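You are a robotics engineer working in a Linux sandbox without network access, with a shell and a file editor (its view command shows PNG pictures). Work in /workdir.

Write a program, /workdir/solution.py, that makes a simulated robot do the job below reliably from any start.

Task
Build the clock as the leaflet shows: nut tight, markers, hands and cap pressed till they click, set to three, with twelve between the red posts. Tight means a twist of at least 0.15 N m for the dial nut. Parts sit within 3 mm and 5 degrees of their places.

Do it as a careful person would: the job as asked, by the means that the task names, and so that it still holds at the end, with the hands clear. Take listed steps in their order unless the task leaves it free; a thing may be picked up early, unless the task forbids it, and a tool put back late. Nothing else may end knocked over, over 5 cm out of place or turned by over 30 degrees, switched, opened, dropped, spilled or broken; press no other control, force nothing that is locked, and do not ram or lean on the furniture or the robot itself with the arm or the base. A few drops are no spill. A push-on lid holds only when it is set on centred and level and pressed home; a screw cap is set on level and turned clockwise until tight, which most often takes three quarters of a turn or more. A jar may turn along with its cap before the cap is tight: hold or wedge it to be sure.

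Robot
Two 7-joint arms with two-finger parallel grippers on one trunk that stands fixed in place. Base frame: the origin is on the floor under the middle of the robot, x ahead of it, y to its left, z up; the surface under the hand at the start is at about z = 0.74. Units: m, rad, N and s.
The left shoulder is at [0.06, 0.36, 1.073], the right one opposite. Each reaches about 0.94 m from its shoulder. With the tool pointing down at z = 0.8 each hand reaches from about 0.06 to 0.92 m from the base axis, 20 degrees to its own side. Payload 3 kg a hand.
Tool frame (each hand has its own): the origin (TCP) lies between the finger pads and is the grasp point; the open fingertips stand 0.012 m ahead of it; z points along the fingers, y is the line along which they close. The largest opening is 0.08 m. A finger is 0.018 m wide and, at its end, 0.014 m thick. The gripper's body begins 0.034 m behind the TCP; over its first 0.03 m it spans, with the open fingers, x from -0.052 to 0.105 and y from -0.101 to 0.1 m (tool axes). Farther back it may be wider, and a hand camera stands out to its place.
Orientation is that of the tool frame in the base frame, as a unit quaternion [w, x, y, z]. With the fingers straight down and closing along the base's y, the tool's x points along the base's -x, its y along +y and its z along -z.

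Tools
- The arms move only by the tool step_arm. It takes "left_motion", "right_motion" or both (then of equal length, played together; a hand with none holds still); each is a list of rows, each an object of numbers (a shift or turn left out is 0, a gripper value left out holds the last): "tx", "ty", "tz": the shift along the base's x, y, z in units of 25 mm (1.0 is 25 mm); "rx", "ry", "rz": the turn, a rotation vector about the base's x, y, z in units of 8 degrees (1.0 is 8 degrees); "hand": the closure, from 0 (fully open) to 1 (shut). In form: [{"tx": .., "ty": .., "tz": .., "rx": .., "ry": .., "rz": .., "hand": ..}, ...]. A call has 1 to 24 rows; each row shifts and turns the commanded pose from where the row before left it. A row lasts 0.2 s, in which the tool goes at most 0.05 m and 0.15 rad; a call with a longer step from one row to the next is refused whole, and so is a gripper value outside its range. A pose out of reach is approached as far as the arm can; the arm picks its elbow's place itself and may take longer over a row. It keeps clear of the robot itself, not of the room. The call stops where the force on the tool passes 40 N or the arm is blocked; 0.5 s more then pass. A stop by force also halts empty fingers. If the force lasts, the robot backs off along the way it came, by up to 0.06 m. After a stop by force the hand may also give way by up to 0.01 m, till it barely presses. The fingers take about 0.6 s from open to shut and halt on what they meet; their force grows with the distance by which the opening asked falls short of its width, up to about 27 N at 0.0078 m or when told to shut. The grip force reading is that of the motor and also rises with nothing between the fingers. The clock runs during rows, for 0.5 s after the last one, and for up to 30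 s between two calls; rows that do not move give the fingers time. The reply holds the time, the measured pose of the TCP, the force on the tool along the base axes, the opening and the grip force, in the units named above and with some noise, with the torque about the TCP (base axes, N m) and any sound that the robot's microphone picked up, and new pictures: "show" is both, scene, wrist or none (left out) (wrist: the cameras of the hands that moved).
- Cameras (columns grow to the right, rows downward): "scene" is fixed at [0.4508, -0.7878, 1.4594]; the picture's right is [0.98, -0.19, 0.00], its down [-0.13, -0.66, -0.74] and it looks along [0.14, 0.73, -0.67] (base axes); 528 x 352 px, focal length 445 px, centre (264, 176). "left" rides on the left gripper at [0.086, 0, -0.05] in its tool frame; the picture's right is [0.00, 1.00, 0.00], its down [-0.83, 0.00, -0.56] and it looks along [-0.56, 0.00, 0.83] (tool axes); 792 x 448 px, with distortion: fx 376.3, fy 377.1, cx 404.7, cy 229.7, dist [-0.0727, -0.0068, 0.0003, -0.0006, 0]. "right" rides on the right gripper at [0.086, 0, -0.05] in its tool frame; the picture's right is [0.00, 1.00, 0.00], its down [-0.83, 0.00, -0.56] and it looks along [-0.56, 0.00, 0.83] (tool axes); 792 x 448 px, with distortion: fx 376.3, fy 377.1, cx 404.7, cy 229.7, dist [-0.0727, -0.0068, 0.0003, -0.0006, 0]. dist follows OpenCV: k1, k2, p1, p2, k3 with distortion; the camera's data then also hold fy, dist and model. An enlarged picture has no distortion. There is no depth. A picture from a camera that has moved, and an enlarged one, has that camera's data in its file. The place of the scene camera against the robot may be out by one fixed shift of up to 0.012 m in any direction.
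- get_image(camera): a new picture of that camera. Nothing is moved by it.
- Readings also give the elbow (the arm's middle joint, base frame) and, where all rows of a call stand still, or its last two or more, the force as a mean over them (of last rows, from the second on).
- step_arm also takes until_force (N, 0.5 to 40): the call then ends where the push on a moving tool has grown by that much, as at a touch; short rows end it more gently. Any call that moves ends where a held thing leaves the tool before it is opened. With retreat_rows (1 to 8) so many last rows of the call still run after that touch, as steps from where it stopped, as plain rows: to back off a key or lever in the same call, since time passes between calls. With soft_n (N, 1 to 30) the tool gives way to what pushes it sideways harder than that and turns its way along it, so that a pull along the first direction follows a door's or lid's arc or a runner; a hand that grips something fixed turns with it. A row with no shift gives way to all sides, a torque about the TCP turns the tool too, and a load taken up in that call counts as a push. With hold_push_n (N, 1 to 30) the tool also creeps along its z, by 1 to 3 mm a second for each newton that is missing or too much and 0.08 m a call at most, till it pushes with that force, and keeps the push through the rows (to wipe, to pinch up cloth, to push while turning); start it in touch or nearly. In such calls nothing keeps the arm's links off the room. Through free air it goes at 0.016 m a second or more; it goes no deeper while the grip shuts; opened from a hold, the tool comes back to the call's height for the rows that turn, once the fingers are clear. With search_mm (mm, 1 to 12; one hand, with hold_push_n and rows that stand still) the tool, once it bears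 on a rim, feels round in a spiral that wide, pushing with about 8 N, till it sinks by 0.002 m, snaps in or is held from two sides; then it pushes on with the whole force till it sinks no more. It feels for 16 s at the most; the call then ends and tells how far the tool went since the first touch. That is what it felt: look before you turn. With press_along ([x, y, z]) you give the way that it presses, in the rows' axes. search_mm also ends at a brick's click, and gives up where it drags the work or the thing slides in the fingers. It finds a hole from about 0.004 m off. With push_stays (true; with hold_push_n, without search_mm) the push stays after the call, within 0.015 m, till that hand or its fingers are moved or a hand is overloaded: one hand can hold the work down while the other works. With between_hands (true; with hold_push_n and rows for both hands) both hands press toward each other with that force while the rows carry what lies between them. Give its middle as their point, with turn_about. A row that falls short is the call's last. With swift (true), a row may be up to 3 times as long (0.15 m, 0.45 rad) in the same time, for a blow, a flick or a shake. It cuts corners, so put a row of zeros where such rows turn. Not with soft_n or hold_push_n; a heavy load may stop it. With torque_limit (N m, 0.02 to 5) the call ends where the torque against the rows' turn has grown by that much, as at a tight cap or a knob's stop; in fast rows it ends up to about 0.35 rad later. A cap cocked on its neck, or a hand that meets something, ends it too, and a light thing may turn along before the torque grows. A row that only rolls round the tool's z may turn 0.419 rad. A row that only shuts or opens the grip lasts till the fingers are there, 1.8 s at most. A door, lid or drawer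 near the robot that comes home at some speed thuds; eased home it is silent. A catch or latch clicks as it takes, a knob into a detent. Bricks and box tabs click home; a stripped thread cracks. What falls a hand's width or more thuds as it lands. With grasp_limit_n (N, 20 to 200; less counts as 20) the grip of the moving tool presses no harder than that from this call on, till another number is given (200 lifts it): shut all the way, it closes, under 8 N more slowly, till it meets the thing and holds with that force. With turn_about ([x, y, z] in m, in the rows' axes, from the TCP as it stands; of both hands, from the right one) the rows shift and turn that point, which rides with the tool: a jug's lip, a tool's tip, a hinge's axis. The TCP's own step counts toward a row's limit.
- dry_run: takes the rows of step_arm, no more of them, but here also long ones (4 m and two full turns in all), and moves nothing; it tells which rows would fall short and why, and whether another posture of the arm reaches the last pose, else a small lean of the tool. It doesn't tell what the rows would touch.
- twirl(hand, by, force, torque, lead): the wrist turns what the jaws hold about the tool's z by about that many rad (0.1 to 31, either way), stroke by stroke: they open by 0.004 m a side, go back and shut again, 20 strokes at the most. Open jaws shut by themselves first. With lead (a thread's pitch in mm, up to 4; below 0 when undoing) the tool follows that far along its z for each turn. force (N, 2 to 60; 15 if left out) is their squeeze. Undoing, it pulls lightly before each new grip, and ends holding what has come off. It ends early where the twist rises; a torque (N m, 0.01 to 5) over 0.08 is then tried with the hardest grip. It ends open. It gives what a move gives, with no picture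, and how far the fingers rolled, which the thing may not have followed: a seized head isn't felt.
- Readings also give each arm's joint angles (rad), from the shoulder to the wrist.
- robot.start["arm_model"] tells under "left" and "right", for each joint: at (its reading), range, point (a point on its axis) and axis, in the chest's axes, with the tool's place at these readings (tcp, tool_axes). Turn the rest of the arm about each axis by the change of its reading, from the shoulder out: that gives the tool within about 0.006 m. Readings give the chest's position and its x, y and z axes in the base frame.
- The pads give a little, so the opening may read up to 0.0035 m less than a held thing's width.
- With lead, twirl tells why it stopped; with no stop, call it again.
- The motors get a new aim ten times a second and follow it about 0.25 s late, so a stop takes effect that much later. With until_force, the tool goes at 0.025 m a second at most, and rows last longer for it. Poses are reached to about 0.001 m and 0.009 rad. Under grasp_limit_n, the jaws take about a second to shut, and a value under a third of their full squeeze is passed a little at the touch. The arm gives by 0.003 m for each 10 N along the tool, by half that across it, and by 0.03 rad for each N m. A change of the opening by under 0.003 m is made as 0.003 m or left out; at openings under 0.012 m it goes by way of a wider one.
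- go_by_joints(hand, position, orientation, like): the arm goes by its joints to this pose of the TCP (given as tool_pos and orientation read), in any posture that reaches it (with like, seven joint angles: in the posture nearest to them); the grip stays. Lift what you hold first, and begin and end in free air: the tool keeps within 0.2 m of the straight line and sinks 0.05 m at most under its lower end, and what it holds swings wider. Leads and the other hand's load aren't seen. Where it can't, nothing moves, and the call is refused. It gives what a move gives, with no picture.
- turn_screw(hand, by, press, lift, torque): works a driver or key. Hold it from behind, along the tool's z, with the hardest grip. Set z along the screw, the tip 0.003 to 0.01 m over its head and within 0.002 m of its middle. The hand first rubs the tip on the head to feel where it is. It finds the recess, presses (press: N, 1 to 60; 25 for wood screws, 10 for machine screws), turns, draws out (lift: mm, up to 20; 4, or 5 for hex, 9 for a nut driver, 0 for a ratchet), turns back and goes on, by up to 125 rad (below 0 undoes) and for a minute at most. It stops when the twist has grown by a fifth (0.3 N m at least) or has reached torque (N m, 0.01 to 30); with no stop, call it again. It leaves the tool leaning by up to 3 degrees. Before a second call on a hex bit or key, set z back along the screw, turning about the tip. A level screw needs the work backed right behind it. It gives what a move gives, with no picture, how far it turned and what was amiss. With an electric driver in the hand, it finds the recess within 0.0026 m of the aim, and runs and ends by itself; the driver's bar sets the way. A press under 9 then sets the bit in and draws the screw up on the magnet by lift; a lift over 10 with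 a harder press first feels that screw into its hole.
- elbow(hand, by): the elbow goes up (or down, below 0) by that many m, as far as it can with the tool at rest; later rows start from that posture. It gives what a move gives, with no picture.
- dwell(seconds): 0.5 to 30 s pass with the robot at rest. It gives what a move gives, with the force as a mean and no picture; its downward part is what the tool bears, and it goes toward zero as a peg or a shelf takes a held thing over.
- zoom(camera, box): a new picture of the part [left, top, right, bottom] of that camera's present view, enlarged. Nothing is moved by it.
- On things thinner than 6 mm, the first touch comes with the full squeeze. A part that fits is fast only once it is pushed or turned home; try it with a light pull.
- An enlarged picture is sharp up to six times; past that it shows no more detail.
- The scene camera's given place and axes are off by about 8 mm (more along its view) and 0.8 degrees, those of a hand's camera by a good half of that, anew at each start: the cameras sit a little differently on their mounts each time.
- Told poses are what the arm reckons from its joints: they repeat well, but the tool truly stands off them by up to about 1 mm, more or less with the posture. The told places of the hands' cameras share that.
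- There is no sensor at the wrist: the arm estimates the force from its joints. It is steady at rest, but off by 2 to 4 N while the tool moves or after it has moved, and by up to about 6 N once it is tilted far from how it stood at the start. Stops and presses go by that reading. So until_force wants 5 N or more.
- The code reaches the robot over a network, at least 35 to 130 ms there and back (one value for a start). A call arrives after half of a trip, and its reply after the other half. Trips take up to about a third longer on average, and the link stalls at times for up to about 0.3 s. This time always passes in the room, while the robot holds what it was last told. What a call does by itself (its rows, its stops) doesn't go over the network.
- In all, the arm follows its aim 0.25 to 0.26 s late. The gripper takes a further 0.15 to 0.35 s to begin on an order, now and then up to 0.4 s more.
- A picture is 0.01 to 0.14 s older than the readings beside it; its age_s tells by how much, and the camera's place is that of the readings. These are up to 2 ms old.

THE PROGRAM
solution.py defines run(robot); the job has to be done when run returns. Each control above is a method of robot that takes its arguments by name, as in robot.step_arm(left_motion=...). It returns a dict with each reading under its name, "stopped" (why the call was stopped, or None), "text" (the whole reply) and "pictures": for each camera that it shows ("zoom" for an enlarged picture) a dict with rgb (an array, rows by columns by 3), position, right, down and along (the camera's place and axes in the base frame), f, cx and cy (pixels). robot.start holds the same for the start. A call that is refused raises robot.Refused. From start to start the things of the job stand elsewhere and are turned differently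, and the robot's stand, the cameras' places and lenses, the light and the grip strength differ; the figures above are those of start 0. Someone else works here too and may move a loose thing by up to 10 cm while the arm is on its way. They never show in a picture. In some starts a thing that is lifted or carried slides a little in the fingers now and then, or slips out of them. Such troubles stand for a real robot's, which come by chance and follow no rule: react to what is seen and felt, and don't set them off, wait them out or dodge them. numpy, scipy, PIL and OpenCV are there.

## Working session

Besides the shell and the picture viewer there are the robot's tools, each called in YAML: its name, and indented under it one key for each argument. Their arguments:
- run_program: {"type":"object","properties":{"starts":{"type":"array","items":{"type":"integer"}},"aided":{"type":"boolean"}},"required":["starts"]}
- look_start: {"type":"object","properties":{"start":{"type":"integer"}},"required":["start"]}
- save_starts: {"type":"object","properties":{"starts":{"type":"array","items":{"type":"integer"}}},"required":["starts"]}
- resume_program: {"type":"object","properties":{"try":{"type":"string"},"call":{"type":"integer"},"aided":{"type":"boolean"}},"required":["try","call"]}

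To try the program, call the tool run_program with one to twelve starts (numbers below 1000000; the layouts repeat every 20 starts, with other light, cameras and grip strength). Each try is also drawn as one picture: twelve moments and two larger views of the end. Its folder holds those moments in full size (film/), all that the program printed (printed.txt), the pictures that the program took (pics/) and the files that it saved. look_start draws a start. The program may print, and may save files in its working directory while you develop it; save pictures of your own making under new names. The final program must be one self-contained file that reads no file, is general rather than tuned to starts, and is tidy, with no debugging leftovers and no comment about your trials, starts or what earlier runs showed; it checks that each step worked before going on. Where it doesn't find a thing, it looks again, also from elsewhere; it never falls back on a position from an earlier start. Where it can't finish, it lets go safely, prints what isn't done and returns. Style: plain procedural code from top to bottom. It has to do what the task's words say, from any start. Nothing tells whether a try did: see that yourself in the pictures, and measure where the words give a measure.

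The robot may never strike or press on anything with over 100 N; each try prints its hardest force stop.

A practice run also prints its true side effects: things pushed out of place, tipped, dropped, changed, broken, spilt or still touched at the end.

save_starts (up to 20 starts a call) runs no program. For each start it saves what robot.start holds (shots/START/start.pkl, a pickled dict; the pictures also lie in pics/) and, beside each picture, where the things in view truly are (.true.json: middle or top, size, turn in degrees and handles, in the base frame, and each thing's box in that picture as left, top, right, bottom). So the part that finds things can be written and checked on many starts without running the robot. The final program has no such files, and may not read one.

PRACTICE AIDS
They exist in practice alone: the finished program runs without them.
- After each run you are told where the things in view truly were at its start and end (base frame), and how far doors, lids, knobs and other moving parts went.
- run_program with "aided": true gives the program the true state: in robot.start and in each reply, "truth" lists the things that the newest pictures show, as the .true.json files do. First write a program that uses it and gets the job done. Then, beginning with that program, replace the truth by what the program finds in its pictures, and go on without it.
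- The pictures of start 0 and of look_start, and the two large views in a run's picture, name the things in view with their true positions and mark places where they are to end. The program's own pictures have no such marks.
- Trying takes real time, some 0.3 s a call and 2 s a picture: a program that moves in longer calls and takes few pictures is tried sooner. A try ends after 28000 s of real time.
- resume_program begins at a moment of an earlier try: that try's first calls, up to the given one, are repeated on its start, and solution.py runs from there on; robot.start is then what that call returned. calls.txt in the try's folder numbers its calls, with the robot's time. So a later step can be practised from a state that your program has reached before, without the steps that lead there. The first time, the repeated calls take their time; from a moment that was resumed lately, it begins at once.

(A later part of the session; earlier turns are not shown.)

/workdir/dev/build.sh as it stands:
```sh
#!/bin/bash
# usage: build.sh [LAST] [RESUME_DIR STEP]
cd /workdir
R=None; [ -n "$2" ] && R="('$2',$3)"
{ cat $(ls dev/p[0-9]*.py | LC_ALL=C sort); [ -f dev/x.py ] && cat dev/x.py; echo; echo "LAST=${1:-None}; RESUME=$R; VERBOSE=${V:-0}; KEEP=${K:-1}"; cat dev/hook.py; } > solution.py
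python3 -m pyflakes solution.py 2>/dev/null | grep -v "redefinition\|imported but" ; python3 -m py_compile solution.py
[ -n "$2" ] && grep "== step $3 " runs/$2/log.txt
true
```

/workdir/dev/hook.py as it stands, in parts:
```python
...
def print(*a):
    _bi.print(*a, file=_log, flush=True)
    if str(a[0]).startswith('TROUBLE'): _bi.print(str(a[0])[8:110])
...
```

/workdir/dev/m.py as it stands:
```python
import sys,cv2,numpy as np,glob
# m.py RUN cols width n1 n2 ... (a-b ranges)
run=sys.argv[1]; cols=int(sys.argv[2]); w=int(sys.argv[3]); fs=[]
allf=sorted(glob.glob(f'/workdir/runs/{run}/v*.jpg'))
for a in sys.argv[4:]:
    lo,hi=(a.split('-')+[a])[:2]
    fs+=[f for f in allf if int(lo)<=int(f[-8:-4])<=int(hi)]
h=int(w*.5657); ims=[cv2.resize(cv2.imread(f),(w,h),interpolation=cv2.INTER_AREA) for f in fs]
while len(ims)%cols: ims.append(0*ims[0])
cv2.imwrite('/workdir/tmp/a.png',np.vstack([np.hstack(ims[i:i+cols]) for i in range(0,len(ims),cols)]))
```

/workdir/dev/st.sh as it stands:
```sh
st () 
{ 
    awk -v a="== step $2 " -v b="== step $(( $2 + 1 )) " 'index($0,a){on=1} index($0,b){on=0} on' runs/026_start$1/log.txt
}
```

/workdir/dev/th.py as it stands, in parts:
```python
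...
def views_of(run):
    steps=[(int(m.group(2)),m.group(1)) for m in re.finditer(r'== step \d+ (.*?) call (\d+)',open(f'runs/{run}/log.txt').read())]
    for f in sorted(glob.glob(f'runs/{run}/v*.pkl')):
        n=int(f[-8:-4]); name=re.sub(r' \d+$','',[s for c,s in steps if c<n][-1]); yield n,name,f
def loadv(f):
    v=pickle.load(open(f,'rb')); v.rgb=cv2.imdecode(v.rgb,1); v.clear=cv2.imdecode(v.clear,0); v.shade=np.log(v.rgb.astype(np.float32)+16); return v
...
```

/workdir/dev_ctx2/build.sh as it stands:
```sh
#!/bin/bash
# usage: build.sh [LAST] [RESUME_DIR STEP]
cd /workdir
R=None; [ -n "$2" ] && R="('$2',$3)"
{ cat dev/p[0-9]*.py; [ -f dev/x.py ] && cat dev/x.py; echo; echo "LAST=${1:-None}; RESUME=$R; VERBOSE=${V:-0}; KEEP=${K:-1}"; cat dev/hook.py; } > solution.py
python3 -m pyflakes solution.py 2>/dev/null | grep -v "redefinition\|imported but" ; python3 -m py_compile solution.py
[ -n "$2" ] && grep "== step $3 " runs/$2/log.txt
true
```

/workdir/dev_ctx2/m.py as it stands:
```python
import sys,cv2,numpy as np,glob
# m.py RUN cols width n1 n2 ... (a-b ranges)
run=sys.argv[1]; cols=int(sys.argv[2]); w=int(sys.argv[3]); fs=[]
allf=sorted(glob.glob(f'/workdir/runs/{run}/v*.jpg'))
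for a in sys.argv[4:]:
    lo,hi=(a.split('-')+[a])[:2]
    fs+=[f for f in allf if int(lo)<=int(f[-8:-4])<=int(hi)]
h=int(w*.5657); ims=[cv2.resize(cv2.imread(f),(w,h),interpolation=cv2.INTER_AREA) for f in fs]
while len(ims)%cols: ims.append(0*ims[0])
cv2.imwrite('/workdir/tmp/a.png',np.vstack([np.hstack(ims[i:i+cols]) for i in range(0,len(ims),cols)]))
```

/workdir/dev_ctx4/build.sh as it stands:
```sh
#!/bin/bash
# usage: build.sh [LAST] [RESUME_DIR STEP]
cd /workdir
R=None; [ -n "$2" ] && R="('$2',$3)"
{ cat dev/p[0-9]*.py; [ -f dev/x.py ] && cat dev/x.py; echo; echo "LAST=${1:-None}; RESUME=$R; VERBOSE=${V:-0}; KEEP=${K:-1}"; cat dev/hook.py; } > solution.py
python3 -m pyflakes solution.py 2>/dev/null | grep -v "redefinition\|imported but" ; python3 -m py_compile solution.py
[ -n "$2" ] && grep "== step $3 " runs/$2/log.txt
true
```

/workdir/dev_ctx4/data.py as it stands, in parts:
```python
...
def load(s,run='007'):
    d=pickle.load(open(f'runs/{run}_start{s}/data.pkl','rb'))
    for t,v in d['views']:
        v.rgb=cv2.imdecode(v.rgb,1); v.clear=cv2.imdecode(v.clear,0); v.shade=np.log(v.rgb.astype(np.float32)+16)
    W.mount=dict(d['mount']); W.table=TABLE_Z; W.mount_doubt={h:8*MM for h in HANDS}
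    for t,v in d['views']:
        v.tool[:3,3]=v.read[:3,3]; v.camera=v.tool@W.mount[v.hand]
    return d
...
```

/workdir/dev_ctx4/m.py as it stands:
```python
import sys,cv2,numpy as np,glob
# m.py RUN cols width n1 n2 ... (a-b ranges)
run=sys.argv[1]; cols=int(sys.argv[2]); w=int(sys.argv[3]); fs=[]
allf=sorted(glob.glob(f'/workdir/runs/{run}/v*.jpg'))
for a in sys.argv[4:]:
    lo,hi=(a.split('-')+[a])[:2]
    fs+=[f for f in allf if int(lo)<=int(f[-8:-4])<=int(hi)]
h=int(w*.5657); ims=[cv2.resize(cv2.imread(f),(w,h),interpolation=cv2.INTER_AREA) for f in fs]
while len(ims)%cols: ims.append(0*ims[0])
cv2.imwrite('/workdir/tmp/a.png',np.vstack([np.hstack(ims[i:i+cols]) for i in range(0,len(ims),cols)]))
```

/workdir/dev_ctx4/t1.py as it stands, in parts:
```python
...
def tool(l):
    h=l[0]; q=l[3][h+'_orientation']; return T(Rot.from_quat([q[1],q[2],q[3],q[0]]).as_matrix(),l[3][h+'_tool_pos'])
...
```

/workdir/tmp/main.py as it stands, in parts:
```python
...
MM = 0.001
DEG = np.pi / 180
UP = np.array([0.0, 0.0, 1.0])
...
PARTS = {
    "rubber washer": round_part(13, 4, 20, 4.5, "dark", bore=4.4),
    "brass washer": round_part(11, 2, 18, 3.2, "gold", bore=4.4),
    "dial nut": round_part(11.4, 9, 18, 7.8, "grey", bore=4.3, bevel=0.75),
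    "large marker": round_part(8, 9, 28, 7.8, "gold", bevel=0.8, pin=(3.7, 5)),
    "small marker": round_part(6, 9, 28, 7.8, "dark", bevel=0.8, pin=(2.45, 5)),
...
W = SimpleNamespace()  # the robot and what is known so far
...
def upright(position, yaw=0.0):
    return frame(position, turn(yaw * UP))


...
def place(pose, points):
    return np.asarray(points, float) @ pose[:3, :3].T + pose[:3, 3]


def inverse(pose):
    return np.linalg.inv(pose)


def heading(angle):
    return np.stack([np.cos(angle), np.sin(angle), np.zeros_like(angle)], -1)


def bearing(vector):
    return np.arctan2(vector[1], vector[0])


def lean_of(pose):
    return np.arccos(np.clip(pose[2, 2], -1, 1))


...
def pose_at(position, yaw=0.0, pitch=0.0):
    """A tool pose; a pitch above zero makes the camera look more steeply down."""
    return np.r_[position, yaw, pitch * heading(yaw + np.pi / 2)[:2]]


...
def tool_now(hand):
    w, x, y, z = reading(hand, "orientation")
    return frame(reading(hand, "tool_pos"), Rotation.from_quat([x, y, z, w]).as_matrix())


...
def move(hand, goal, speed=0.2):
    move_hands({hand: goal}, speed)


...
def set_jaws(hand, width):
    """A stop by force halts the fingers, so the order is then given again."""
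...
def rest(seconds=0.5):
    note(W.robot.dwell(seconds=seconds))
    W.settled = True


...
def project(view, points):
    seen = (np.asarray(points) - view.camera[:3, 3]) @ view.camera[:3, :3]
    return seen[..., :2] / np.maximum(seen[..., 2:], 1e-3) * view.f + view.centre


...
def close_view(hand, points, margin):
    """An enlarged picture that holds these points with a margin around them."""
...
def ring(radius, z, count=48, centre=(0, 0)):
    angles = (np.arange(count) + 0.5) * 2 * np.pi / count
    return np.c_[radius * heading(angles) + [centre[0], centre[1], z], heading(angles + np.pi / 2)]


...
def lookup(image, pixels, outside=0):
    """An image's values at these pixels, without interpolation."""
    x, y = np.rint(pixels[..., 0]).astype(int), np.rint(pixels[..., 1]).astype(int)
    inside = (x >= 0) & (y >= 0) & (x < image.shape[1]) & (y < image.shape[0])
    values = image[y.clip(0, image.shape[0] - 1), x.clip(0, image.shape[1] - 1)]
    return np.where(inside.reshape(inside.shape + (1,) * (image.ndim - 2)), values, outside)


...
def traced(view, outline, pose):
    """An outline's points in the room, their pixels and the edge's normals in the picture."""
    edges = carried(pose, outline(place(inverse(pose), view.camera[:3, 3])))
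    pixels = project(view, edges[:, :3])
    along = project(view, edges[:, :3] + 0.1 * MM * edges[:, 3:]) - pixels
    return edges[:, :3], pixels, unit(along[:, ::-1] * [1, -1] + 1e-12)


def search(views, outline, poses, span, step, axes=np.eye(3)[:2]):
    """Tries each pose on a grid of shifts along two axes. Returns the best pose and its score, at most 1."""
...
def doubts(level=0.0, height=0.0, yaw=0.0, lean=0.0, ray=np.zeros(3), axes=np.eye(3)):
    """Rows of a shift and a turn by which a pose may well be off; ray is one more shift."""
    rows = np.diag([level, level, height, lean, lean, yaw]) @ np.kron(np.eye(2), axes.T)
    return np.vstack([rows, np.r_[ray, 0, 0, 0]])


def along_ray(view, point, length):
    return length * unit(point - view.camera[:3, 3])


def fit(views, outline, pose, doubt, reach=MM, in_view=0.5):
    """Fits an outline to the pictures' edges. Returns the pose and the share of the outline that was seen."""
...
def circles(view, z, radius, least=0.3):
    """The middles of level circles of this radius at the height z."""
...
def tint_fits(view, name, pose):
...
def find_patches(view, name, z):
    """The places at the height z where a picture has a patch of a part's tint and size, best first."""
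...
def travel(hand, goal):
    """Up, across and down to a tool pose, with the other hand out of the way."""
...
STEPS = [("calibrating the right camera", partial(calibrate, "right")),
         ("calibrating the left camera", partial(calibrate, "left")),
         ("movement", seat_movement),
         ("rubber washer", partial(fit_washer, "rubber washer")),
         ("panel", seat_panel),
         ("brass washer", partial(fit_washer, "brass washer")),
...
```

View /workdir/tmp/a.png

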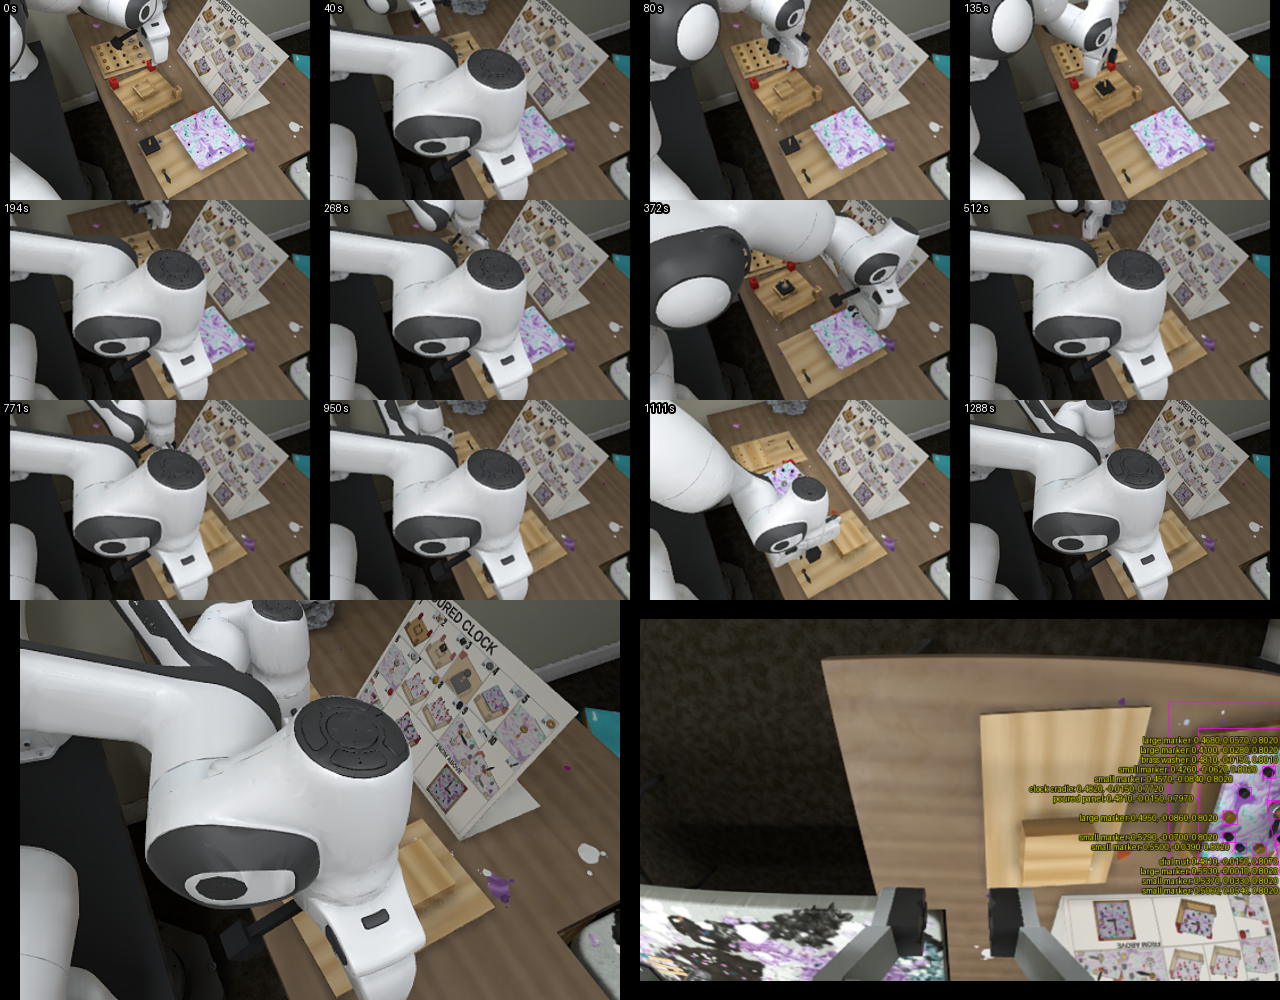

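```bash
cd /workdir; . dev/st.sh; st 24 20 | cut -c1-170 | tail -32; st 27 20 | cut -c1-170 | tail -22
```

```text
  #705 t1145 step_arm 1{'hand': 0.7}  l [ 599.7  199.6 1019.7] F[ 1. -2.  1.] w23.5 
  #706 t1147 step_arm 7  l [713.1 265.6 878.9] F[ 0.  0. -1.] w23.5 
  #709 t1149 step_arm 3  l [712.3 264.4 792.5] F[-0.  0.  0.] w23.5 
   part minute hand [712.33 265.24 758.33] 0.86
  #712 t1151 step_arm 1  l [712.  265.1 776.2] F[ 3. -2.  0.] w23.5 
  #713 t1153 step_arm 7 {'until_force': 6.0} l [711.7 265.1 763.6] F[ 2. -1.  1.] w23.5 
  #714 t1154 step_arm 1{'hand': 1.0}  l [711.7 265.1 763.5] F[ 2. -1.  1.] w12.6 
   grip [-0.41  0.    5.18] -36 False
  #715 t1156 step_arm 3  l [711.5 265.1 773.8] F[ 1. -1. -2.] w12.6 
  #716 t1157 step_arm 3  l [711.6 265.5 878.7] F[ 2. -2. -3.] w12.6 
  #717 t1159 step_arm 7  l [670.8   8.5 879.6] F[2. 0. 0.] w12.6 
  #718 t1162 go_by_joints 0 [ 0.54  0.69 -0.02  1.55  0.01  0.9   1.06] l [670.3   8.9 879.7] F[ 1. -1.  0.] w12.6 
  #719 t1162 step_arm 1  l [670.4   8.3 859.4] F[0. 0. 1.] w12.6 
   held 0.04 [-0.39 -0.14  5.18] 0.66
  #722 t1166 step_arm 7  l [663.8  -0.2 858.5] F[ 2. -2.  1.] w12.6 
   held 0.02 [-0.38 -0.17  5.18] 0.66
   shaft [ 4.5   1.71 -0.  ] 0.76
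  #725 t1168 step_arm 2  l [680.5  -1.3 849.4] F[ 0. -2.  0.] w12.6 
  #726 t1170 step_arm 12 {'until_force': 6.0} l [681.3  -0.8 849.2] F[ 1. -2.  2.] w12.6 stopped in row 4 (left hand): the force on the tool changed by as much as was ask
   down [-0.24  0.43 14.4 ]
  #727 t1176 step_arm 8 {'hold_push_n': 8, 'search_mm': 2.5} l [677.5  -4.7 837.2] F[4. 0. 1.] w12.6 the left tool went since the first touch: [-0.0038, -0.0036, -0.0122]
   down [-4.04 -3.47  2.4 ]
   down [-4.04 -3.47  2.4 ]
  #728 t1178 step_arm 8 {'hold_push_n': 20} l [678.1  -4.4 835.9] F[-4.  5. 20.] w12.6 heard: snap
   pushed 1
  #729 t1180 step_arm 1{'hand': 0.7175}  l [677.9  -4.2 835.9] F[ 4.  0. -0.] w22.8 
  #730 t1181 step_arm 2  l [678.3  -4.6 855.6] F[ 2.  1. -2.] w22.8 
  #731 t1182 step_arm 1  l [677.8  -4.3 878.7] F[ 2. -0.  1.] w22.8 
  #732 t1183 step_arm 1  l [681.6  -1.  882.4] F[ 1. -2. -0.] w22.8 
  #733 t1186 go_by_joints 0 [ 0.52  0.74  0.01  1.47 -0.01  0.93  0.53] l [681.6  -0.5 881.7] F[ 2.  0. -1.] w22.8 
   dial [-4.86 -2.11  1.71] 0.98
   sits [ 0.22 -0.27  1.58] 0.1 0.72
  #945 t1512 step_arm 7  l [ 565.1 -106.9  859.4] F[ 0.  0. -0.] w13.1 
   held -0.07 [-0.44  0.45  4.52] 0.7
   shaft [-0.67  0.01 -0.  ] 0.8
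  #948 t1514 step_arm 2  l [ 565.1 -119.1  849.3] F[-0.  0.  1.] w13.1 
  #949 t1517 step_arm 12 {'until_force': 6.0} l [ 565.5 -119.7  835.3] F[-2.  1.  5.] w13.1 
   down [-0.07  0.1  -0.14]
  #950 t1520 step_arm 8 {'hold_push_n': 20} l [ 566.2 -120.1  832.2] F[-4.  4. 19.] w13.1 
   pushed 0
  #951 t1521 step_arm 1{'hand': 0.7112499999999999}  l [ 566.6 -120.3  832.1] F[ 0.  0. -0.] w23.2 
  #952 t1522 step_arm 2  l [ 565.6 -119.5  851.9] F[-0. -0. -1.] w23.2 
  #953 t1523 step_arm 1  l [ 565.7 -118.8  882.5] F[ 1.  1. -1.] w23.2 
   dial [-1.04  0.27 -1.15] 0.98
   sits [-0.12 -0.29  1.32] -165.0 0.64
  #957 t1526 step_arm 1{'hand': 0.925}  l [ 565.9 -118.8  882.7] F[ 0.  1. -1.] w6.2 
  #958 t1527 step_arm 1  l [ 565.  -118.8  851.6] F[0. 0. 0.] w6.2 
  #959 t1530 step_arm 12 {'until_force': 6.0} l [ 565.6 -119.   842.3] F[-1.  1.  4.] w6.2 
  #960 t1532 step_arm 8 {'hold_push_n': 28} l [ 566.1 -119.9  841. ] F[-7.  8. 27.] w6.7 heard: snap 
   top press [ 1.17 -0.83 -1.92] 1
  #961 t1533 step_arm 2  l [ 564.6 -119.   855.3] F[ 0. -0. -1.] w6.2 
  #962 t1534 step_arm 1  l [ 565.5 -118.9  882.7] F[-0. -1. -0.] w6.2 
   dial [ 0.   -0.14 -0.1 ] 0.98
   sits [ 0.18 -0.19 -0.5 ] -1.6 0.74
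```

```bash
cd /workdir; python3 dev/m.py 026_start24 2 760 721 724; cp tmp/a.png tmp/b.png;  python3 dev/m.py 026_start27 2 760 956 965; python3 - <<'E'
import cv2,numpy as np
cv2.imwrite('/workdir/tmp/a.png',np.vstack([cv2.imread('/workdir/tmp/b.png'),cv2.imread('/workdir/tmp/a.png')]))
E
```

```text
(no output)
```

View /workdir/tmp/a.png

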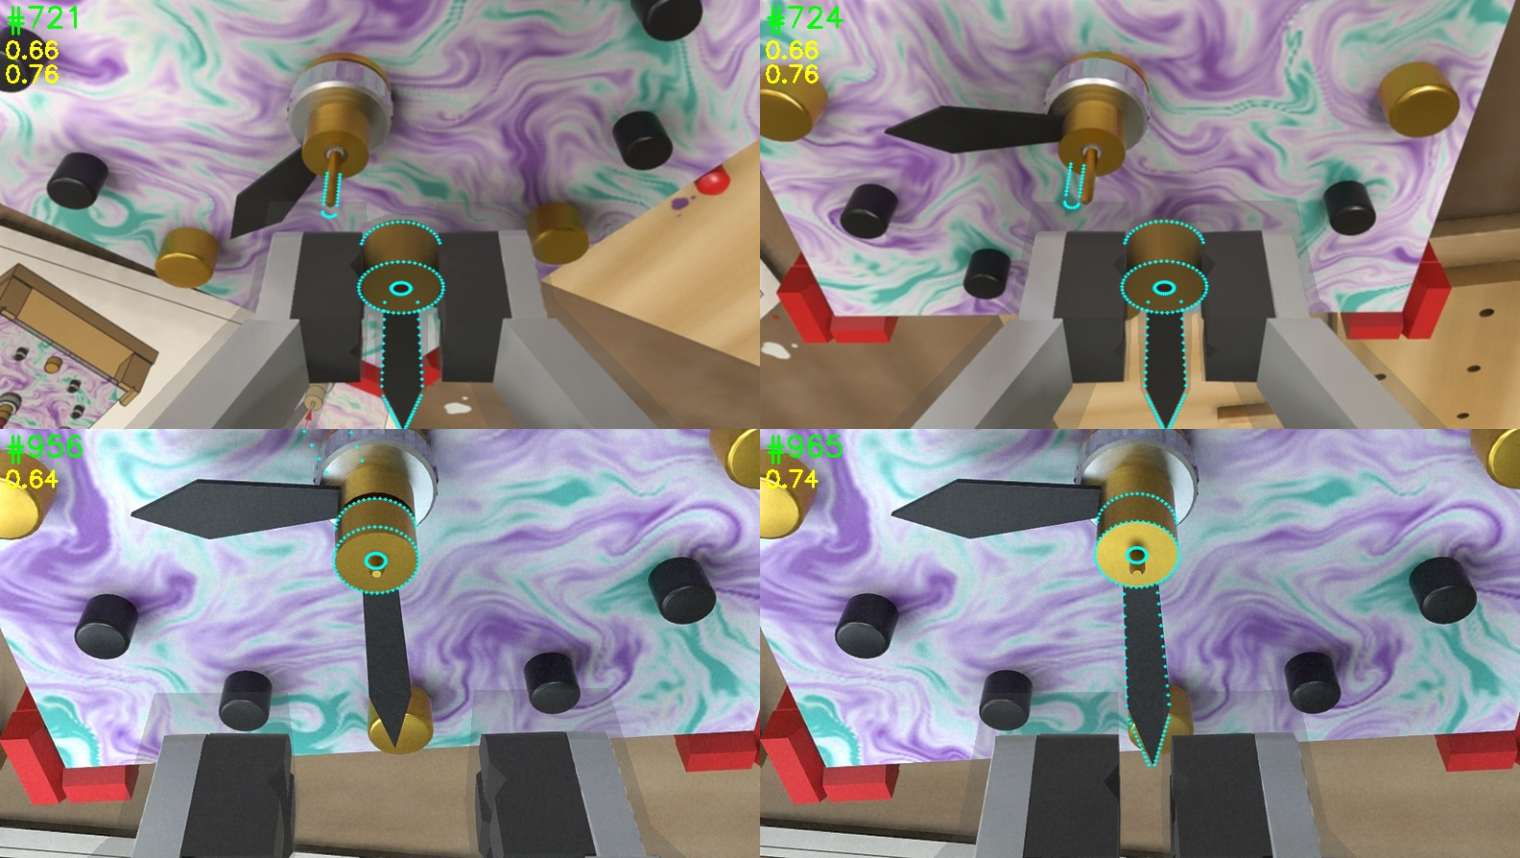

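```bash
cd /workdir; cat > dev/x.py <<'E'
def shape():
    travel("left", pose_at((0.52, 0.08, 1.0), 0))
    set_jaws("left", 22 * MM)
    move("right", pose_at((0.5, -0.3, 1.05), 0))
    move("right", pose_at((0.5, -0.3, 1.05), 90 * DEG))
    move("right", pose_at((0.5, -0.2, 1.09), 90 * DEG, -54 * DEG))
    for k, yaw in enumerate((0, 90)):
        move("left", pose_at((0.52, 0.08, 1.0), yaw * DEG))
        rest()
        t = tool_now("left")
        v = close_view("right", place(t, [(0, 0, -0.04)]), 75 * MM)
        im = np.clip(np.exp(v.shade) - 16, 0, 255).astype('u1')[..., ::-1].copy()
        im = cv2.resize(im, None, fx=2, fy=2)
        ax = 0 if k == 0 else 1
        for a in range(-110, 111, 10):
            for z in range(-100, 21, 10):
                p = np.zeros(3); p[ax] = a * MM; p[2] = z * MM
                q = project(v, place(t, p)) * 2 + 0.5
                cv2.circle(im, tuple(int(c) for c in q), 4 if a % 50 == 0 and z % 50 == 0 else 2, (0, 0, 255), -1)
        print(place(inverse(t), v.camera[:3, 3]))
        cv2.imwrite(f'shape{k}.png', im)
STEPS[2] = ("shape", shape)
E
dev/build.sh 3 026_start21 2
```

```text
== step 2 movement call 59 real 51 elbow y 0.37
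```

resume_program:
  try: "026_start21"
  call: 59

```text
start 21: the program ran to its end; ended at 107 s after 17 calls; force stops 0; side effects: none; picture: runs/027_start21/film.png
truly, at the start (base frame, m): clock cradle middle [0.484, -0.016, 0.772], turned 10.0 degrees; clock movement middle [0.414, -0.238, 0.779], turned -87.0 degrees; rubber washer middle [0.548, 0.3, 0.758], turned -91.0 degrees; poured panel middle [0.586, -0.303, 0.792], turned -86.0 degrees; brass washer middle [0.547, 0.246, 0.757], turned -91.0 degrees; dial nut middle [0.547, 0.191, 0.753], turned -91.0 degrees; large marker middle [0.393, 0.303, 0.761], turned -91.0 degrees; small marker middle [0.437, 0.302, 0.761], turned -91.0 degrees; small marker middle [0.437, 0.256, 0.761], turned -91.0 degrees; large marker middle [0.393, 0.257, 0.761], turned -91.0 degrees; small marker middle [0.436, 0.21, 0.761], turned -91.0 degrees; small marker middle [0.435, 0.164, 0.761], turned -91.0 degrees; large marker middle [0.392, 0.211, 0.761], turned -91.0 degrees; small marker middle [0.481, 0.301, 0.761], turned -91.0 degrees; small marker middle [0.481, 0.255, 0.761], turned -91.0 degrees; large marker middle [0.391, 0.165, 0.761], turned -91.0 degrees
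truly, at the end (base frame, m): clock cradle middle [0.484, -0.016, 0.772], turned 10.0 degrees; clock movement middle [0.414, -0.238, 0.779], turned -87.0 degrees; rubber washer middle [0.548, 0.3, 0.758], turned -91.0 degrees; poured panel middle [0.586, -0.303, 0.792], turned -86.0 degrees; brass washer middle [0.547, 0.246, 0.757], turned -91.0 degrees; dial nut middle [0.547, 0.191, 0.753], turned -91.0 degrees; large marker middle [0.393, 0.303, 0.761], turned -91.0 degrees; small marker middle [0.437, 0.302, 0.761], turned -91.0 degrees; small marker middle [0.437, 0.256, 0.761], turned -91.0 degrees; large marker middle [0.393, 0.257, 0.761], turned -91.0 degrees; small marker middle [0.436, 0.21, 0.761], turned -91.0 degrees; small marker middle [0.435, 0.164, 0.761], turned -91.0 degrees; large marker middle [0.392, 0.211, 0.761], turned -91.0 degrees; small marker middle [0.481, 0.301, 0.761], turned -91.0 degrees; small marker middle [0.481, 0.255, 0.761], turned -91.0 degrees; large marker middle [0.391, 0.165, 0.761], turned -91.0 degrees
```

```bash
cd /workdir; tail -4 runs/027_start21/log.txt | cut -c1-200; python3 - <<'E'
import cv2,numpy as np
a=[cv2.imread(f'/workdir/runs/027_start21/shape{k}.png') for k in (0,1)]
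print(a[0].shape)
cv2.imwrite('/workdir/tmp/a.png',np.hstack([x[:,300:1300] for x in a]))
E
```

```text
[ 0.03 -0.38 -0.05]
  #73 t105 step_arm 12  l [ 520.2   80.3 1000.8] F[1. 1. 0.] w22.0 
[ 0.38  0.02 -0.05]
== step 3 end call 76
(894, 1584, 3)
```

View /workdir/tmp/a.png

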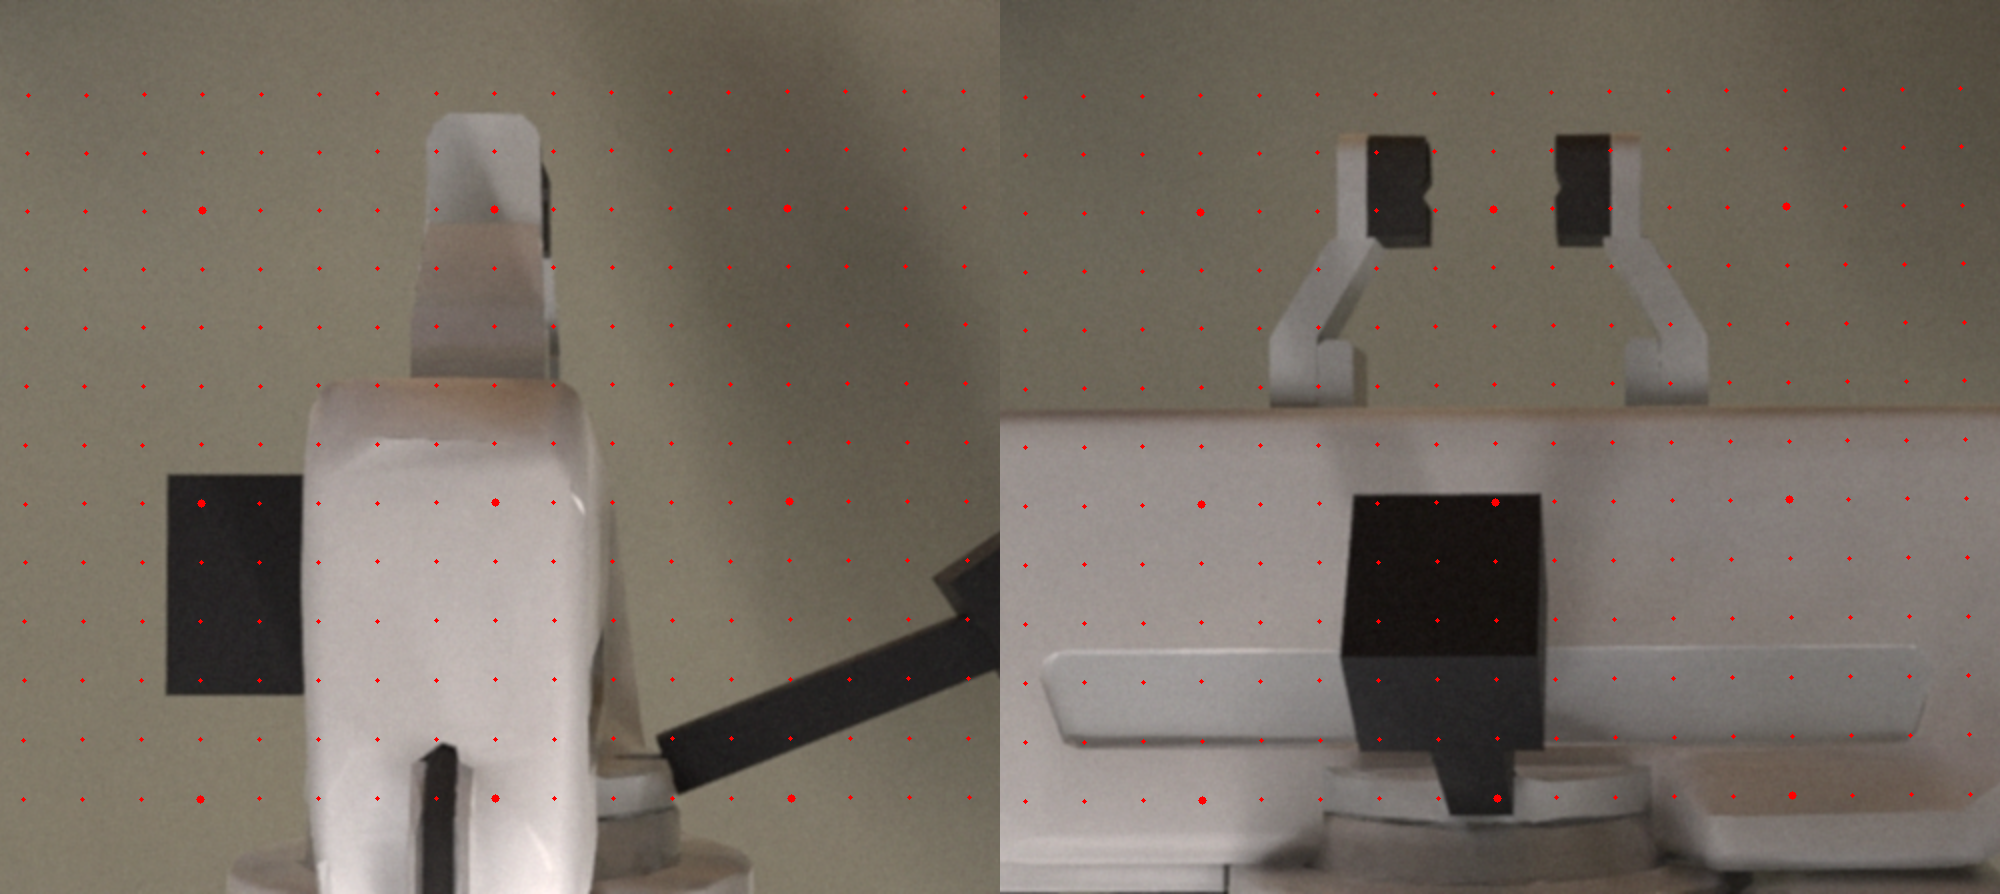

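```bash
cd /workdir; rm dev/x.py; cat dev/data.py | head -20; cat dev/t14.py; cat > dev/t15.py <<'E'
exec(open('dev/th.py').read())
out=[]
for s in (21,22,24,25,27,28,30,31,32,33):
    for n,name,f in views_of(f'026_start{s}'):
        if name not in PARTS: continue
        v=pickle.load(open(f,'rb'))
        ms=[(p,seen) for k,(p,seen) in v.marks.items() if k[0]=='round_outline' and seen>0.62]
        if not ms: continue
        v=loadv(f); part=PARTS[name]
        for p,seen in ms:
            if lean_of(p)>0.2: continue
            held=np.linalg.norm((inverse(v.tool)@p)[:3,3])<14*MM
            eye=place(inverse(p),v.camera[:3,3])
            face=np.vstack([ring(part.bore + share * (part.radius - part.bore), 0, 16) for share in (0.3, 0.5, 0.7)])[:,:3]
            side=np.array([0.9*part.radius*heading(bearing(eye)+a)-z*part.height*UP for a in np.linspace(-1,1,8) for z in (.25,.5,.75)])
            around=ring(part.radius+9*MM,-part.height/2,48)[:,:3]
            r=[]
            for pts in (face,side,around):
                px=project(v,place(p,pts)); sh=lookup(v.shade,px)
                r.append(np.c_[sh.mean(1),sh[:,0]-sh[:,1],sh[:,1]-sh[:,2]])
            kind='held' if held else 'wide' if v.rgb.shape[1]>1000 else 'close'
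            out.append((s,n,name,kind,seen,p[:3,3],r,np.percentile(v.shade[::8, ::8].mean(2), 85)))
pickle.dump(out,open('tmp/tints.pkl','wb'))
E
python3 dev/t15.py; python3 - <<'E'
import pickle,numpy as np
np.set_printoptions(precision=2,suppress=True,linewidth=200)
o=pickle.load(open('/workdir/tmp/tints.pkl','rb'))
for name in ("rubber washer","brass washer","dial nut","large marker","small marker","hour hand","minute hand","cap"):
    rows=[x for x in o if x[2]==name]
    F=np.array([np.r_[np.median(x[6][0],0),np.median(x[6][1],0),np.percentile(x[6][2][:,0],75),x[7]] for x in rows])
    q=lambda a: np.percentile(a,[0,5,50,95,100])
    print(name,len(rows)); print('  top red',q(F[:,1]),'yel',q(F[:,2]),'dl',q(F[:,0]-F[:,7])); print('  side red',q(F[:,4]),'yel',q(F[:,5]),'dl',q(F[:,3]-F[:,7]))
E
```

```text
import sys,glob,pickle; sys.path.insert(0,'dev')
from util import mont
def load_main():
    src=''.join(open(f).read() for f in sorted(glob.glob('dev/p[0-9]*.py')))
    open('tmp/main.py','w').write(src)
    return src
load_main(); sys.path.insert(0,'tmp')
from main import *
def load(s,run='007'):
    d=pickle.load(open(f'runs/{run}_start{s}/data.pkl','rb'))
    for t,v in d['views']:
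        v.rgb=cv2.imdecode(v.rgb,1); v.clear=cv2.imdecode(v.clear,0); v.shade=np.log(v.rgb.astype(np.float32)+16)
    W.mount=dict(d['mount']); W.table=TABLE_Z; W.mount_doubt={h:8*MM for h in HANDS}
    for t,v in d['views']:
        v.tool[:3,3]=v.read[:3,3]; v.camera=v.tool@W.mount[v.hand]
    return d
STARTS=[1,3,4,10,14,18]
def rgb_of(v): return np.clip(np.exp(v.shade)-16,0,255).astype('u1')
def draw(v,items,im=None,r=1):
    im=rgb_of(v).copy() if im is None else im
exec(open('dev/th.py').read())
for s in sys.argv[1:]:
    run='026_start'+s; n,d=pickle.load(open(f'runs/{run}/ck3.pkl','rb')); vars(W).update(d); W.table=.74; W.views=[]
    fs=list(views_of(run)); v=loadv([f for n,name,f in fs if 'left' in name][0]); v.clear[:]=cv2.erode((v.rgb.sum(2)>0).astype("u1"),np.ones((5,5),"u1"))
    good=W.mount['left']
    for label,mount,doubt in (('told',W.told_mount['left'],8*MM),('cal',good,1.5*MM)):
        v.camera=v.tool@mount; W.mount_doubt['left']=doubt; v.fields={}
        res={nm:len(find_parts(v,nm)) for nm in PARTS if nm!='hour hand'}
        print(s,label,list(res.values()),end='   ')
    print()
    if s=='30' or len(sys.argv)==2:
        v.camera=v.tool@W.told_mount['left']
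        for name in ('small marker','large marker'):
            part=PARTS[name]
            for i,c in enumerate(circles(v,.768,part.radius-.4*part.bevel)[:14]):
                p=upright(c); face=np.vstack([ring(sh*part.radius,0,16) for sh in (.3,.5,.7)])
                print('  ',name,i,np.round(c[:2]*1000),np.round(colour(v,place(p,face[:,:3])),2),tint_fits(v,name,p),round(fit([v],partial(round_outline,part),p,doubts(MM,ray=along_ray(v,c,8*MM)))[1],2))
rubber washer 54
  top red [-0.07 -0.07  0.    0.04  0.05] yel [-0.05 -0.04  0.    0.09  0.1 ] dl [-1.17 -1.12 -0.39 -0.3  -0.29]
  side red [-0.07 -0.06  0.02  0.1   0.13] yel [-0.04 -0.04  0.04  0.16  0.22] dl [-1.11 -1.06 -0.52 -0.31 -0.28]
brass washer 57
  top red [0.   0.12 0.21 0.27 0.29] yel [-0.02  0.63  0.8   0.92  0.93] dl [-1.29 -1.23 -0.58 -0.16  0.19]
  side red [0.01 0.12 0.22 0.31 0.32] yel [-0.01  0.66  0.79  0.92  0.95] dl [-1.25 -1.19 -0.71 -0.15  0.16]
dial nut 67
  top red [-0.1  -0.09  0.01  0.06  0.08] yel [-0.06 -0.04  0.06  0.18  0.18] dl [-0.8  -0.76 -0.06  0.33  0.53]
  side red [-0.04  0.    0.13  0.22  0.23] yel [-0.12 -0.1   0.22  0.38  0.41] dl [-0.88 -0.68 -0.5  -0.3  -0.16]
large marker 167
  top red [-0.04  0.02  0.2   0.28  0.32] yel [-0.04 -0.01  0.79  0.92  0.94] dl [-1.24 -1.09 -0.51 -0.04  0.24]
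  side red [0.11 0.16 0.35 0.46 0.48] yel [0.24 0.26 0.96 1.27 1.37] dl [-1.21 -0.97 -0.77 -0.34 -0.22]
small marker 251
  top red [-0.09 -0.08  0.    0.07  0.1 ] yel [-0.07 -0.05  0.04  0.12  0.15] dl [-1.76 -1.66 -1.1  -0.58 -0.15]
  side red [-0.06  0.    0.15  0.22  0.24] yel [-0.19 -0.06  0.25  0.36  0.39] dl [-1.85 -1.69 -1.22 -1.09 -1.04]
hour hand 63
  top red [0.   0.08 0.22 0.27 0.29] yel [0.52 0.65 0.81 0.92 0.92] dl [-1.29 -1.12 -0.61  0.06  0.16]
  side red [0.06 0.11 0.3  0.43 0.45] yel [0.5  0.6  0.73 1.12 1.19] dl [-1.31 -1.15 -0.91 -0.21  0.01]
minute hand 133
  top red [0.02 0.13 0.22 0.26 0.29] yel [0.46 0.64 0.79 0.89 0.96] dl [-1.25 -0.95 -0.67 -0.19  0.15]
  side red [0.15 0.18 0.27 0.38 0.41] yel [0.43 0.53 0.69 1.04 1.17] dl [-1.32 -1.13 -0.82 -0.58 -0.49]
cap 52
  top red [0.68 0.75 0.98 1.17 1.23] yel [-0.05 -0.03  0.05  0.12  0.13] dl [-1.91 -1.86 -1.53 -0.63 -0.48]
  side red [0.55 0.62 0.91 1.15 1.18] yel [-0.08 -0.07  0.03  0.38  0.38] dl [-1.7  -1.64 -1.33 -0.48 -0.45]
```

```bash
cd /workdir; python3 - <<'E'
import pickle,numpy as np
np.set_printoptions(precision=2,suppress=True,linewidth=200)
o=pickle.load(open('/workdir/tmp/tints.pkl','rb'))
for x in o:
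    t=np.median(x[6][0],0); s=np.median(x[6][1],0)
    if x[2] in("brass washer","large marker","hour hand","minute hand") and t[2]<0.55: print(x[0],x[1],x[2],x[3],round(x[4],2),x[5]*1000,t,s,round(x[7],2))
E
python3 dev/t14.py 21 22 24 25 27 28 31 32 33
```

```text
21 545 large marker wide 1.0 [435.03 211.07 768.38] [ 4.13 -0.02 -0.03] [4.84 0.16 0.3 ] 5.19
21 545 large marker wide 1.0 [434.51 165.31 768.4 ] [ 4.3  -0.03 -0.04] [4.93 0.13 0.25] 5.19
21 545 large marker wide 1.0 [435.41 256.93 768.5 ] [ 3.98 -0.02 -0.01] [4.7  0.17 0.33] 5.19
21 545 large marker wide 1.0 [435.86 302.88 768.53] [ 3.95 -0.02  0.  ] [4.58 0.17 0.34] 5.19
21 545 large marker wide 0.85 [479.65 302.39 768.61] [ 3.99 -0.02  0.  ] [4.81 0.11 0.25] 5.19
21 545 large marker wide 1.0 [479.21 256.52 768.57] [ 4.07 -0.02 -0.02] [4.83 0.12 0.26] 5.19
21 545 large marker wide 1.0 [478.9  210.63 768.42] [ 4.15 -0.02 -0.02] [4.8  0.12 0.26] 5.19
21 545 large marker wide 1.0 [478.45 164.82 768.36] [ 4.36 -0.04 -0.03] [4.79 0.14 0.26] 5.19
21 795 hour hand wide 0.91 [ 408.51 -339.19  757.64] [5.33 0.09 0.52] [5.23 0.12 0.5 ] 5.23
25 666 minute hand close 0.82 [723.67 222.92 755.87] [5.43 0.02 0.46] [4.24 0.41 1.17] 5.29
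30 248 brass washer wide 0.96 [542.28  97.87 758.  ] [ 5.3   0.   -0.02] [ 5.27  0.01 -0.01] 5.11
30 474 large marker wide 0.84 [424.55 173.79 767.49] [ 4.01  0.03 -0.02] [4.66 0.2  0.28] 4.91
30 474 large marker wide 0.9 [430.5  219.03 767.47] [3.86 0.05 0.  ] [4.52 0.21 0.31] 4.91
30 474 large marker wide 0.83 [418.56 128.59 767.53] [ 4.1   0.03 -0.02] [4.68 0.19 0.26] 4.91
30 474 large marker wide 0.77 [473.77 213.29 767.53] [3.81 0.05 0.  ] [4.58 0.17 0.26] 4.91
30 474 large marker wide 0.9 [467.83 168.04 767.5 ] [ 4.05  0.03 -0.01] [4.66 0.16 0.25] 4.91
30 474 large marker wide 1.0 [461.95 122.76 767.41] [4.12 0.03 0.  ] [4.69 0.16 0.24] 4.91
30 474 large marker wide 0.8 [412.61  83.38 767.52] [ 4.13  0.04 -0.02] [4.63 0.18 0.24] 4.91
30 474 large marker wide 0.76 [455.92  77.72 767.58] [4.11 0.02 0.  ] [4.6  0.17 0.26] 4.91
30 1313 minute hand wide 0.69 [918.89  -6.28 756.81] [4.63 0.2  0.53] [4.44 0.18 0.45] 5.39
21 told [1, 1, 1, 3, 7, 1, 1]   21 cal [1, 1, 1, 3, 7, 1, 1]   
22 told [1, 1, 1, 1, 8, 1, 1]   22 cal [1, 1, 1, 2, 8, 1, 1]   
24 told [1, 1, 0, 4, 8, 1, 0]   24 cal [1, 1, 1, 4, 8, 1, 1]   
25 told [1, 1, 1, 3, 8, 1, 1]   25 cal [1, 1, 1, 3, 6, 1, 0]   
27 told [1, 1, 1, 0, 8, 1, 1]   27 cal [1, 1, 1, 1, 8, 1, 1]   
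28 told [1, 1, 1, 4, 8, 1, 1]   28 cal [1, 1, 1, 3, 8, 1, 1]   
31 told [1, 1, 1, 2, 8, 1, 1]   31 cal [1, 1, 1, 2, 8, 1, 1]   
32 told [1, 1, 1, 1, 8, 1, 1]   32 cal [1, 1, 1, 0, 7, 1, 0]   
33 told [1, 1, 1, 4, 8, 1, 1]   33 cal [1, 1, 1, 2, 8, 1, 1]   
```

```bash
cd /workdir; cat > dev/t16.py <<'E'
exec(open('dev/th.py').read())
tiles=[]
for s in (22,27,32,25):
    run=f'026_start{s}'; n,d=pickle.load(open(f'runs/{run}/ck3.pkl','rb')); vars(W).update(d); W.table=.74; W.views=[]
    fs=list(views_of(run)); v=loadv([f for n,name,f in fs if 'left' in name][0]); v.clear[:]=cv2.erode((v.rgb.sum(2)>0).astype("u1"),np.ones((5,5),"u1"))
    v.camera=v.tool@W.mount['left']; v.fields={}
    for name in ('large marker','cap'):
      part=PARTS[name]; z=.74+part.top
      for c in find_patches(v,name,z-.004)[:40]:
        p=upright(np.r_[c[:2],z]); o=partial(round_outline,part)
        p,sc=search([v],o,[p],8*MM,.5*MM)
        p,seen=fit([v],o,p,doubts(MM,ray=along_ray(v,c,1.5*MM)))
        if sc<.25 or not tint_fits(v,name,p): continue
        cs=circles(v,z,part.radius-.4*part.bevel); ds=np.linalg.norm(cs-p[:3,3],axis=1)
        print(s,name,np.round(p[:3,3]*1000),round(sc,2),round(seen,2),'circle',ds.argmin(),round(ds.min()*1000,1))
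        q=project(v,p[:3,3]).astype(int); im=cv2.resize(v.rgb[q[1]-36:q[1]+36,q[0]-36:q[0]+36],None,fx=3,fy=3,interpolation=cv2.INTER_CUBIC) if min(q)>36 and q[1]<v.rgb.shape[0]-36 else None
        if im is None or im.shape!=(216,216,3): continue
        for u in traced(v,o,p)[1]: cv2.circle(im,tuple(((u-q+36+.5)*3).astype(int)),1,(0,255,255),-1)
        cv2.putText(im,f'{s} {sc:.2f} {seen:.2f}',(3,15),0,.5,(255,0,0),2); tiles.append(im[...,::-1])
while len(tiles)%8: tiles.append(0*tiles[0])
cv2.imwrite('tmp/a.png',np.vstack([np.hstack(tiles[i:i+8]) for i in range(0,len(tiles),8)]))
E
python3 dev/t16.py
```

```text
22 large marker [464. 261. 768.] 0.9 1.0 circle 0 0.7
22 large marker [680. 211. 768.] 0.42 0.47 circle 15 3.4
22 large marker [461. 215. 768.] 0.86 1.0 circle 1 0.5
22 large marker [613. 201. 768.] 0.51 0.59 circle 17 3.5
22 cap [610.  99. 758.] 0.96 1.0 circle 9 0.9
22 cap [497. 437. 758.] 0.26 0.28 circle 35 4.4
22 cap [512.   5. 758.] 0.5 0.57 circle 28 0.1
22 cap [ 510. -195.  758.] 0.35 0.32 circle 50 21.2
22 cap [ 504. -174.  758.] 0.34 0.38 circle 65 7.4
22 cap [535.  25. 758.] 0.31 0.43 circle 40 2.8
22 cap [ 490. -194.  758.] 0.32 0.39 circle 50 0.8
22 cap [524.   9. 758.] 0.38 0.49 circle 24 10.8
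27 large marker [671. 174. 768.] 0.44 0.55 circle 15 3.1
27 large marker [452. 212. 768.] 0.91 1.0 circle 0 0.6
27 large marker [605. 160. 768.] 0.51 0.51 circle 16 4.0
27 cap [626.  49. 758.] 0.96 1.0 circle 9 0.5
27 cap [685. -69. 758.] 0.37 0.44 circle 23 11.0
27 cap [ 700. -266.  758.] 0.36 0.51 circle 31 24.0
27 cap [652. -32. 758.] 0.39 0.41 circle 43 5.1
27 cap [652. -32. 758.] 0.37 0.41 circle 43 5.1
27 cap [ 660. -210.  758.] 0.3 0.39 circle 58 9.0
27 cap [ 677. -212.  758.] 0.37 0.48 circle 49 10.9
27 cap [658. -66. 758.] 0.31 0.4 circle 23 18.7
27 cap [ 680. -255.  758.] 0.25 0.5 circle 30 11.1
32 large marker [676. 159. 768.] 0.41 0.38 circle 12 2.9
32 large marker [609. 150. 768.] 0.52 0.51 circle 17 3.8
32 large marker [666. -31. 768.] 0.38 0.38 circle 46 21.2
32 large marker [459. 211. 768.] 0.76 1.0 circle 2 1.1
32 large marker [490. -37. 768.] 0.4 0.42 circle 41 5.5
32 cap [605.  46. 758.] 0.92 0.71 circle 8 1.1
32 cap [ 694. -228.  758.] 0.36 0.35 circle 40 11.9
32 cap [ 731. -236.  758.] 0.34 0.42 circle 54 9.1
32 cap [ 716. -268.  758.] 0.33 0.45 circle 42 19.7
25 large marker [496. 255. 767.] 0.87 1.0 circle 0 1.1
25 large marker [713. 222. 768.] 0.44 0.44 circle 13 4.0
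25 large marker [497. 209. 768.] 0.84 1.0 circle 1 0.4
25 large marker [648. 207. 768.] 0.5 0.54 circle 17 2.5
25 large marker [649. -35. 768.] 0.38 0.47 circle 22 0.3
25 large marker [768.  40. 768.] 0.4 0.42 circle 39 0.4
25 large marker [498. 164. 768.] 0.7 0.95 circle 8 0.7
25 cap [654. 105. 758.] 0.93 0.73 circle 8 1.2
25 cap [588. -30. 758.] 0.49 0.6 circle 22 0.1
25 cap [ 623. -229.  758.] 0.35 0.4 circle 26 1.0
25 cap [ 643. -224.  758.] 0.38 0.43 circle 35 3.5
25 cap [ 631. -204.  758.] 0.29 0.4 circle 20 7.0
25 cap [582.   1. 758.] 0.33 0.37 circle 45 10.6
25 cap [604. -20. 758.] 0.3 0.32 circle 21 16.5
```

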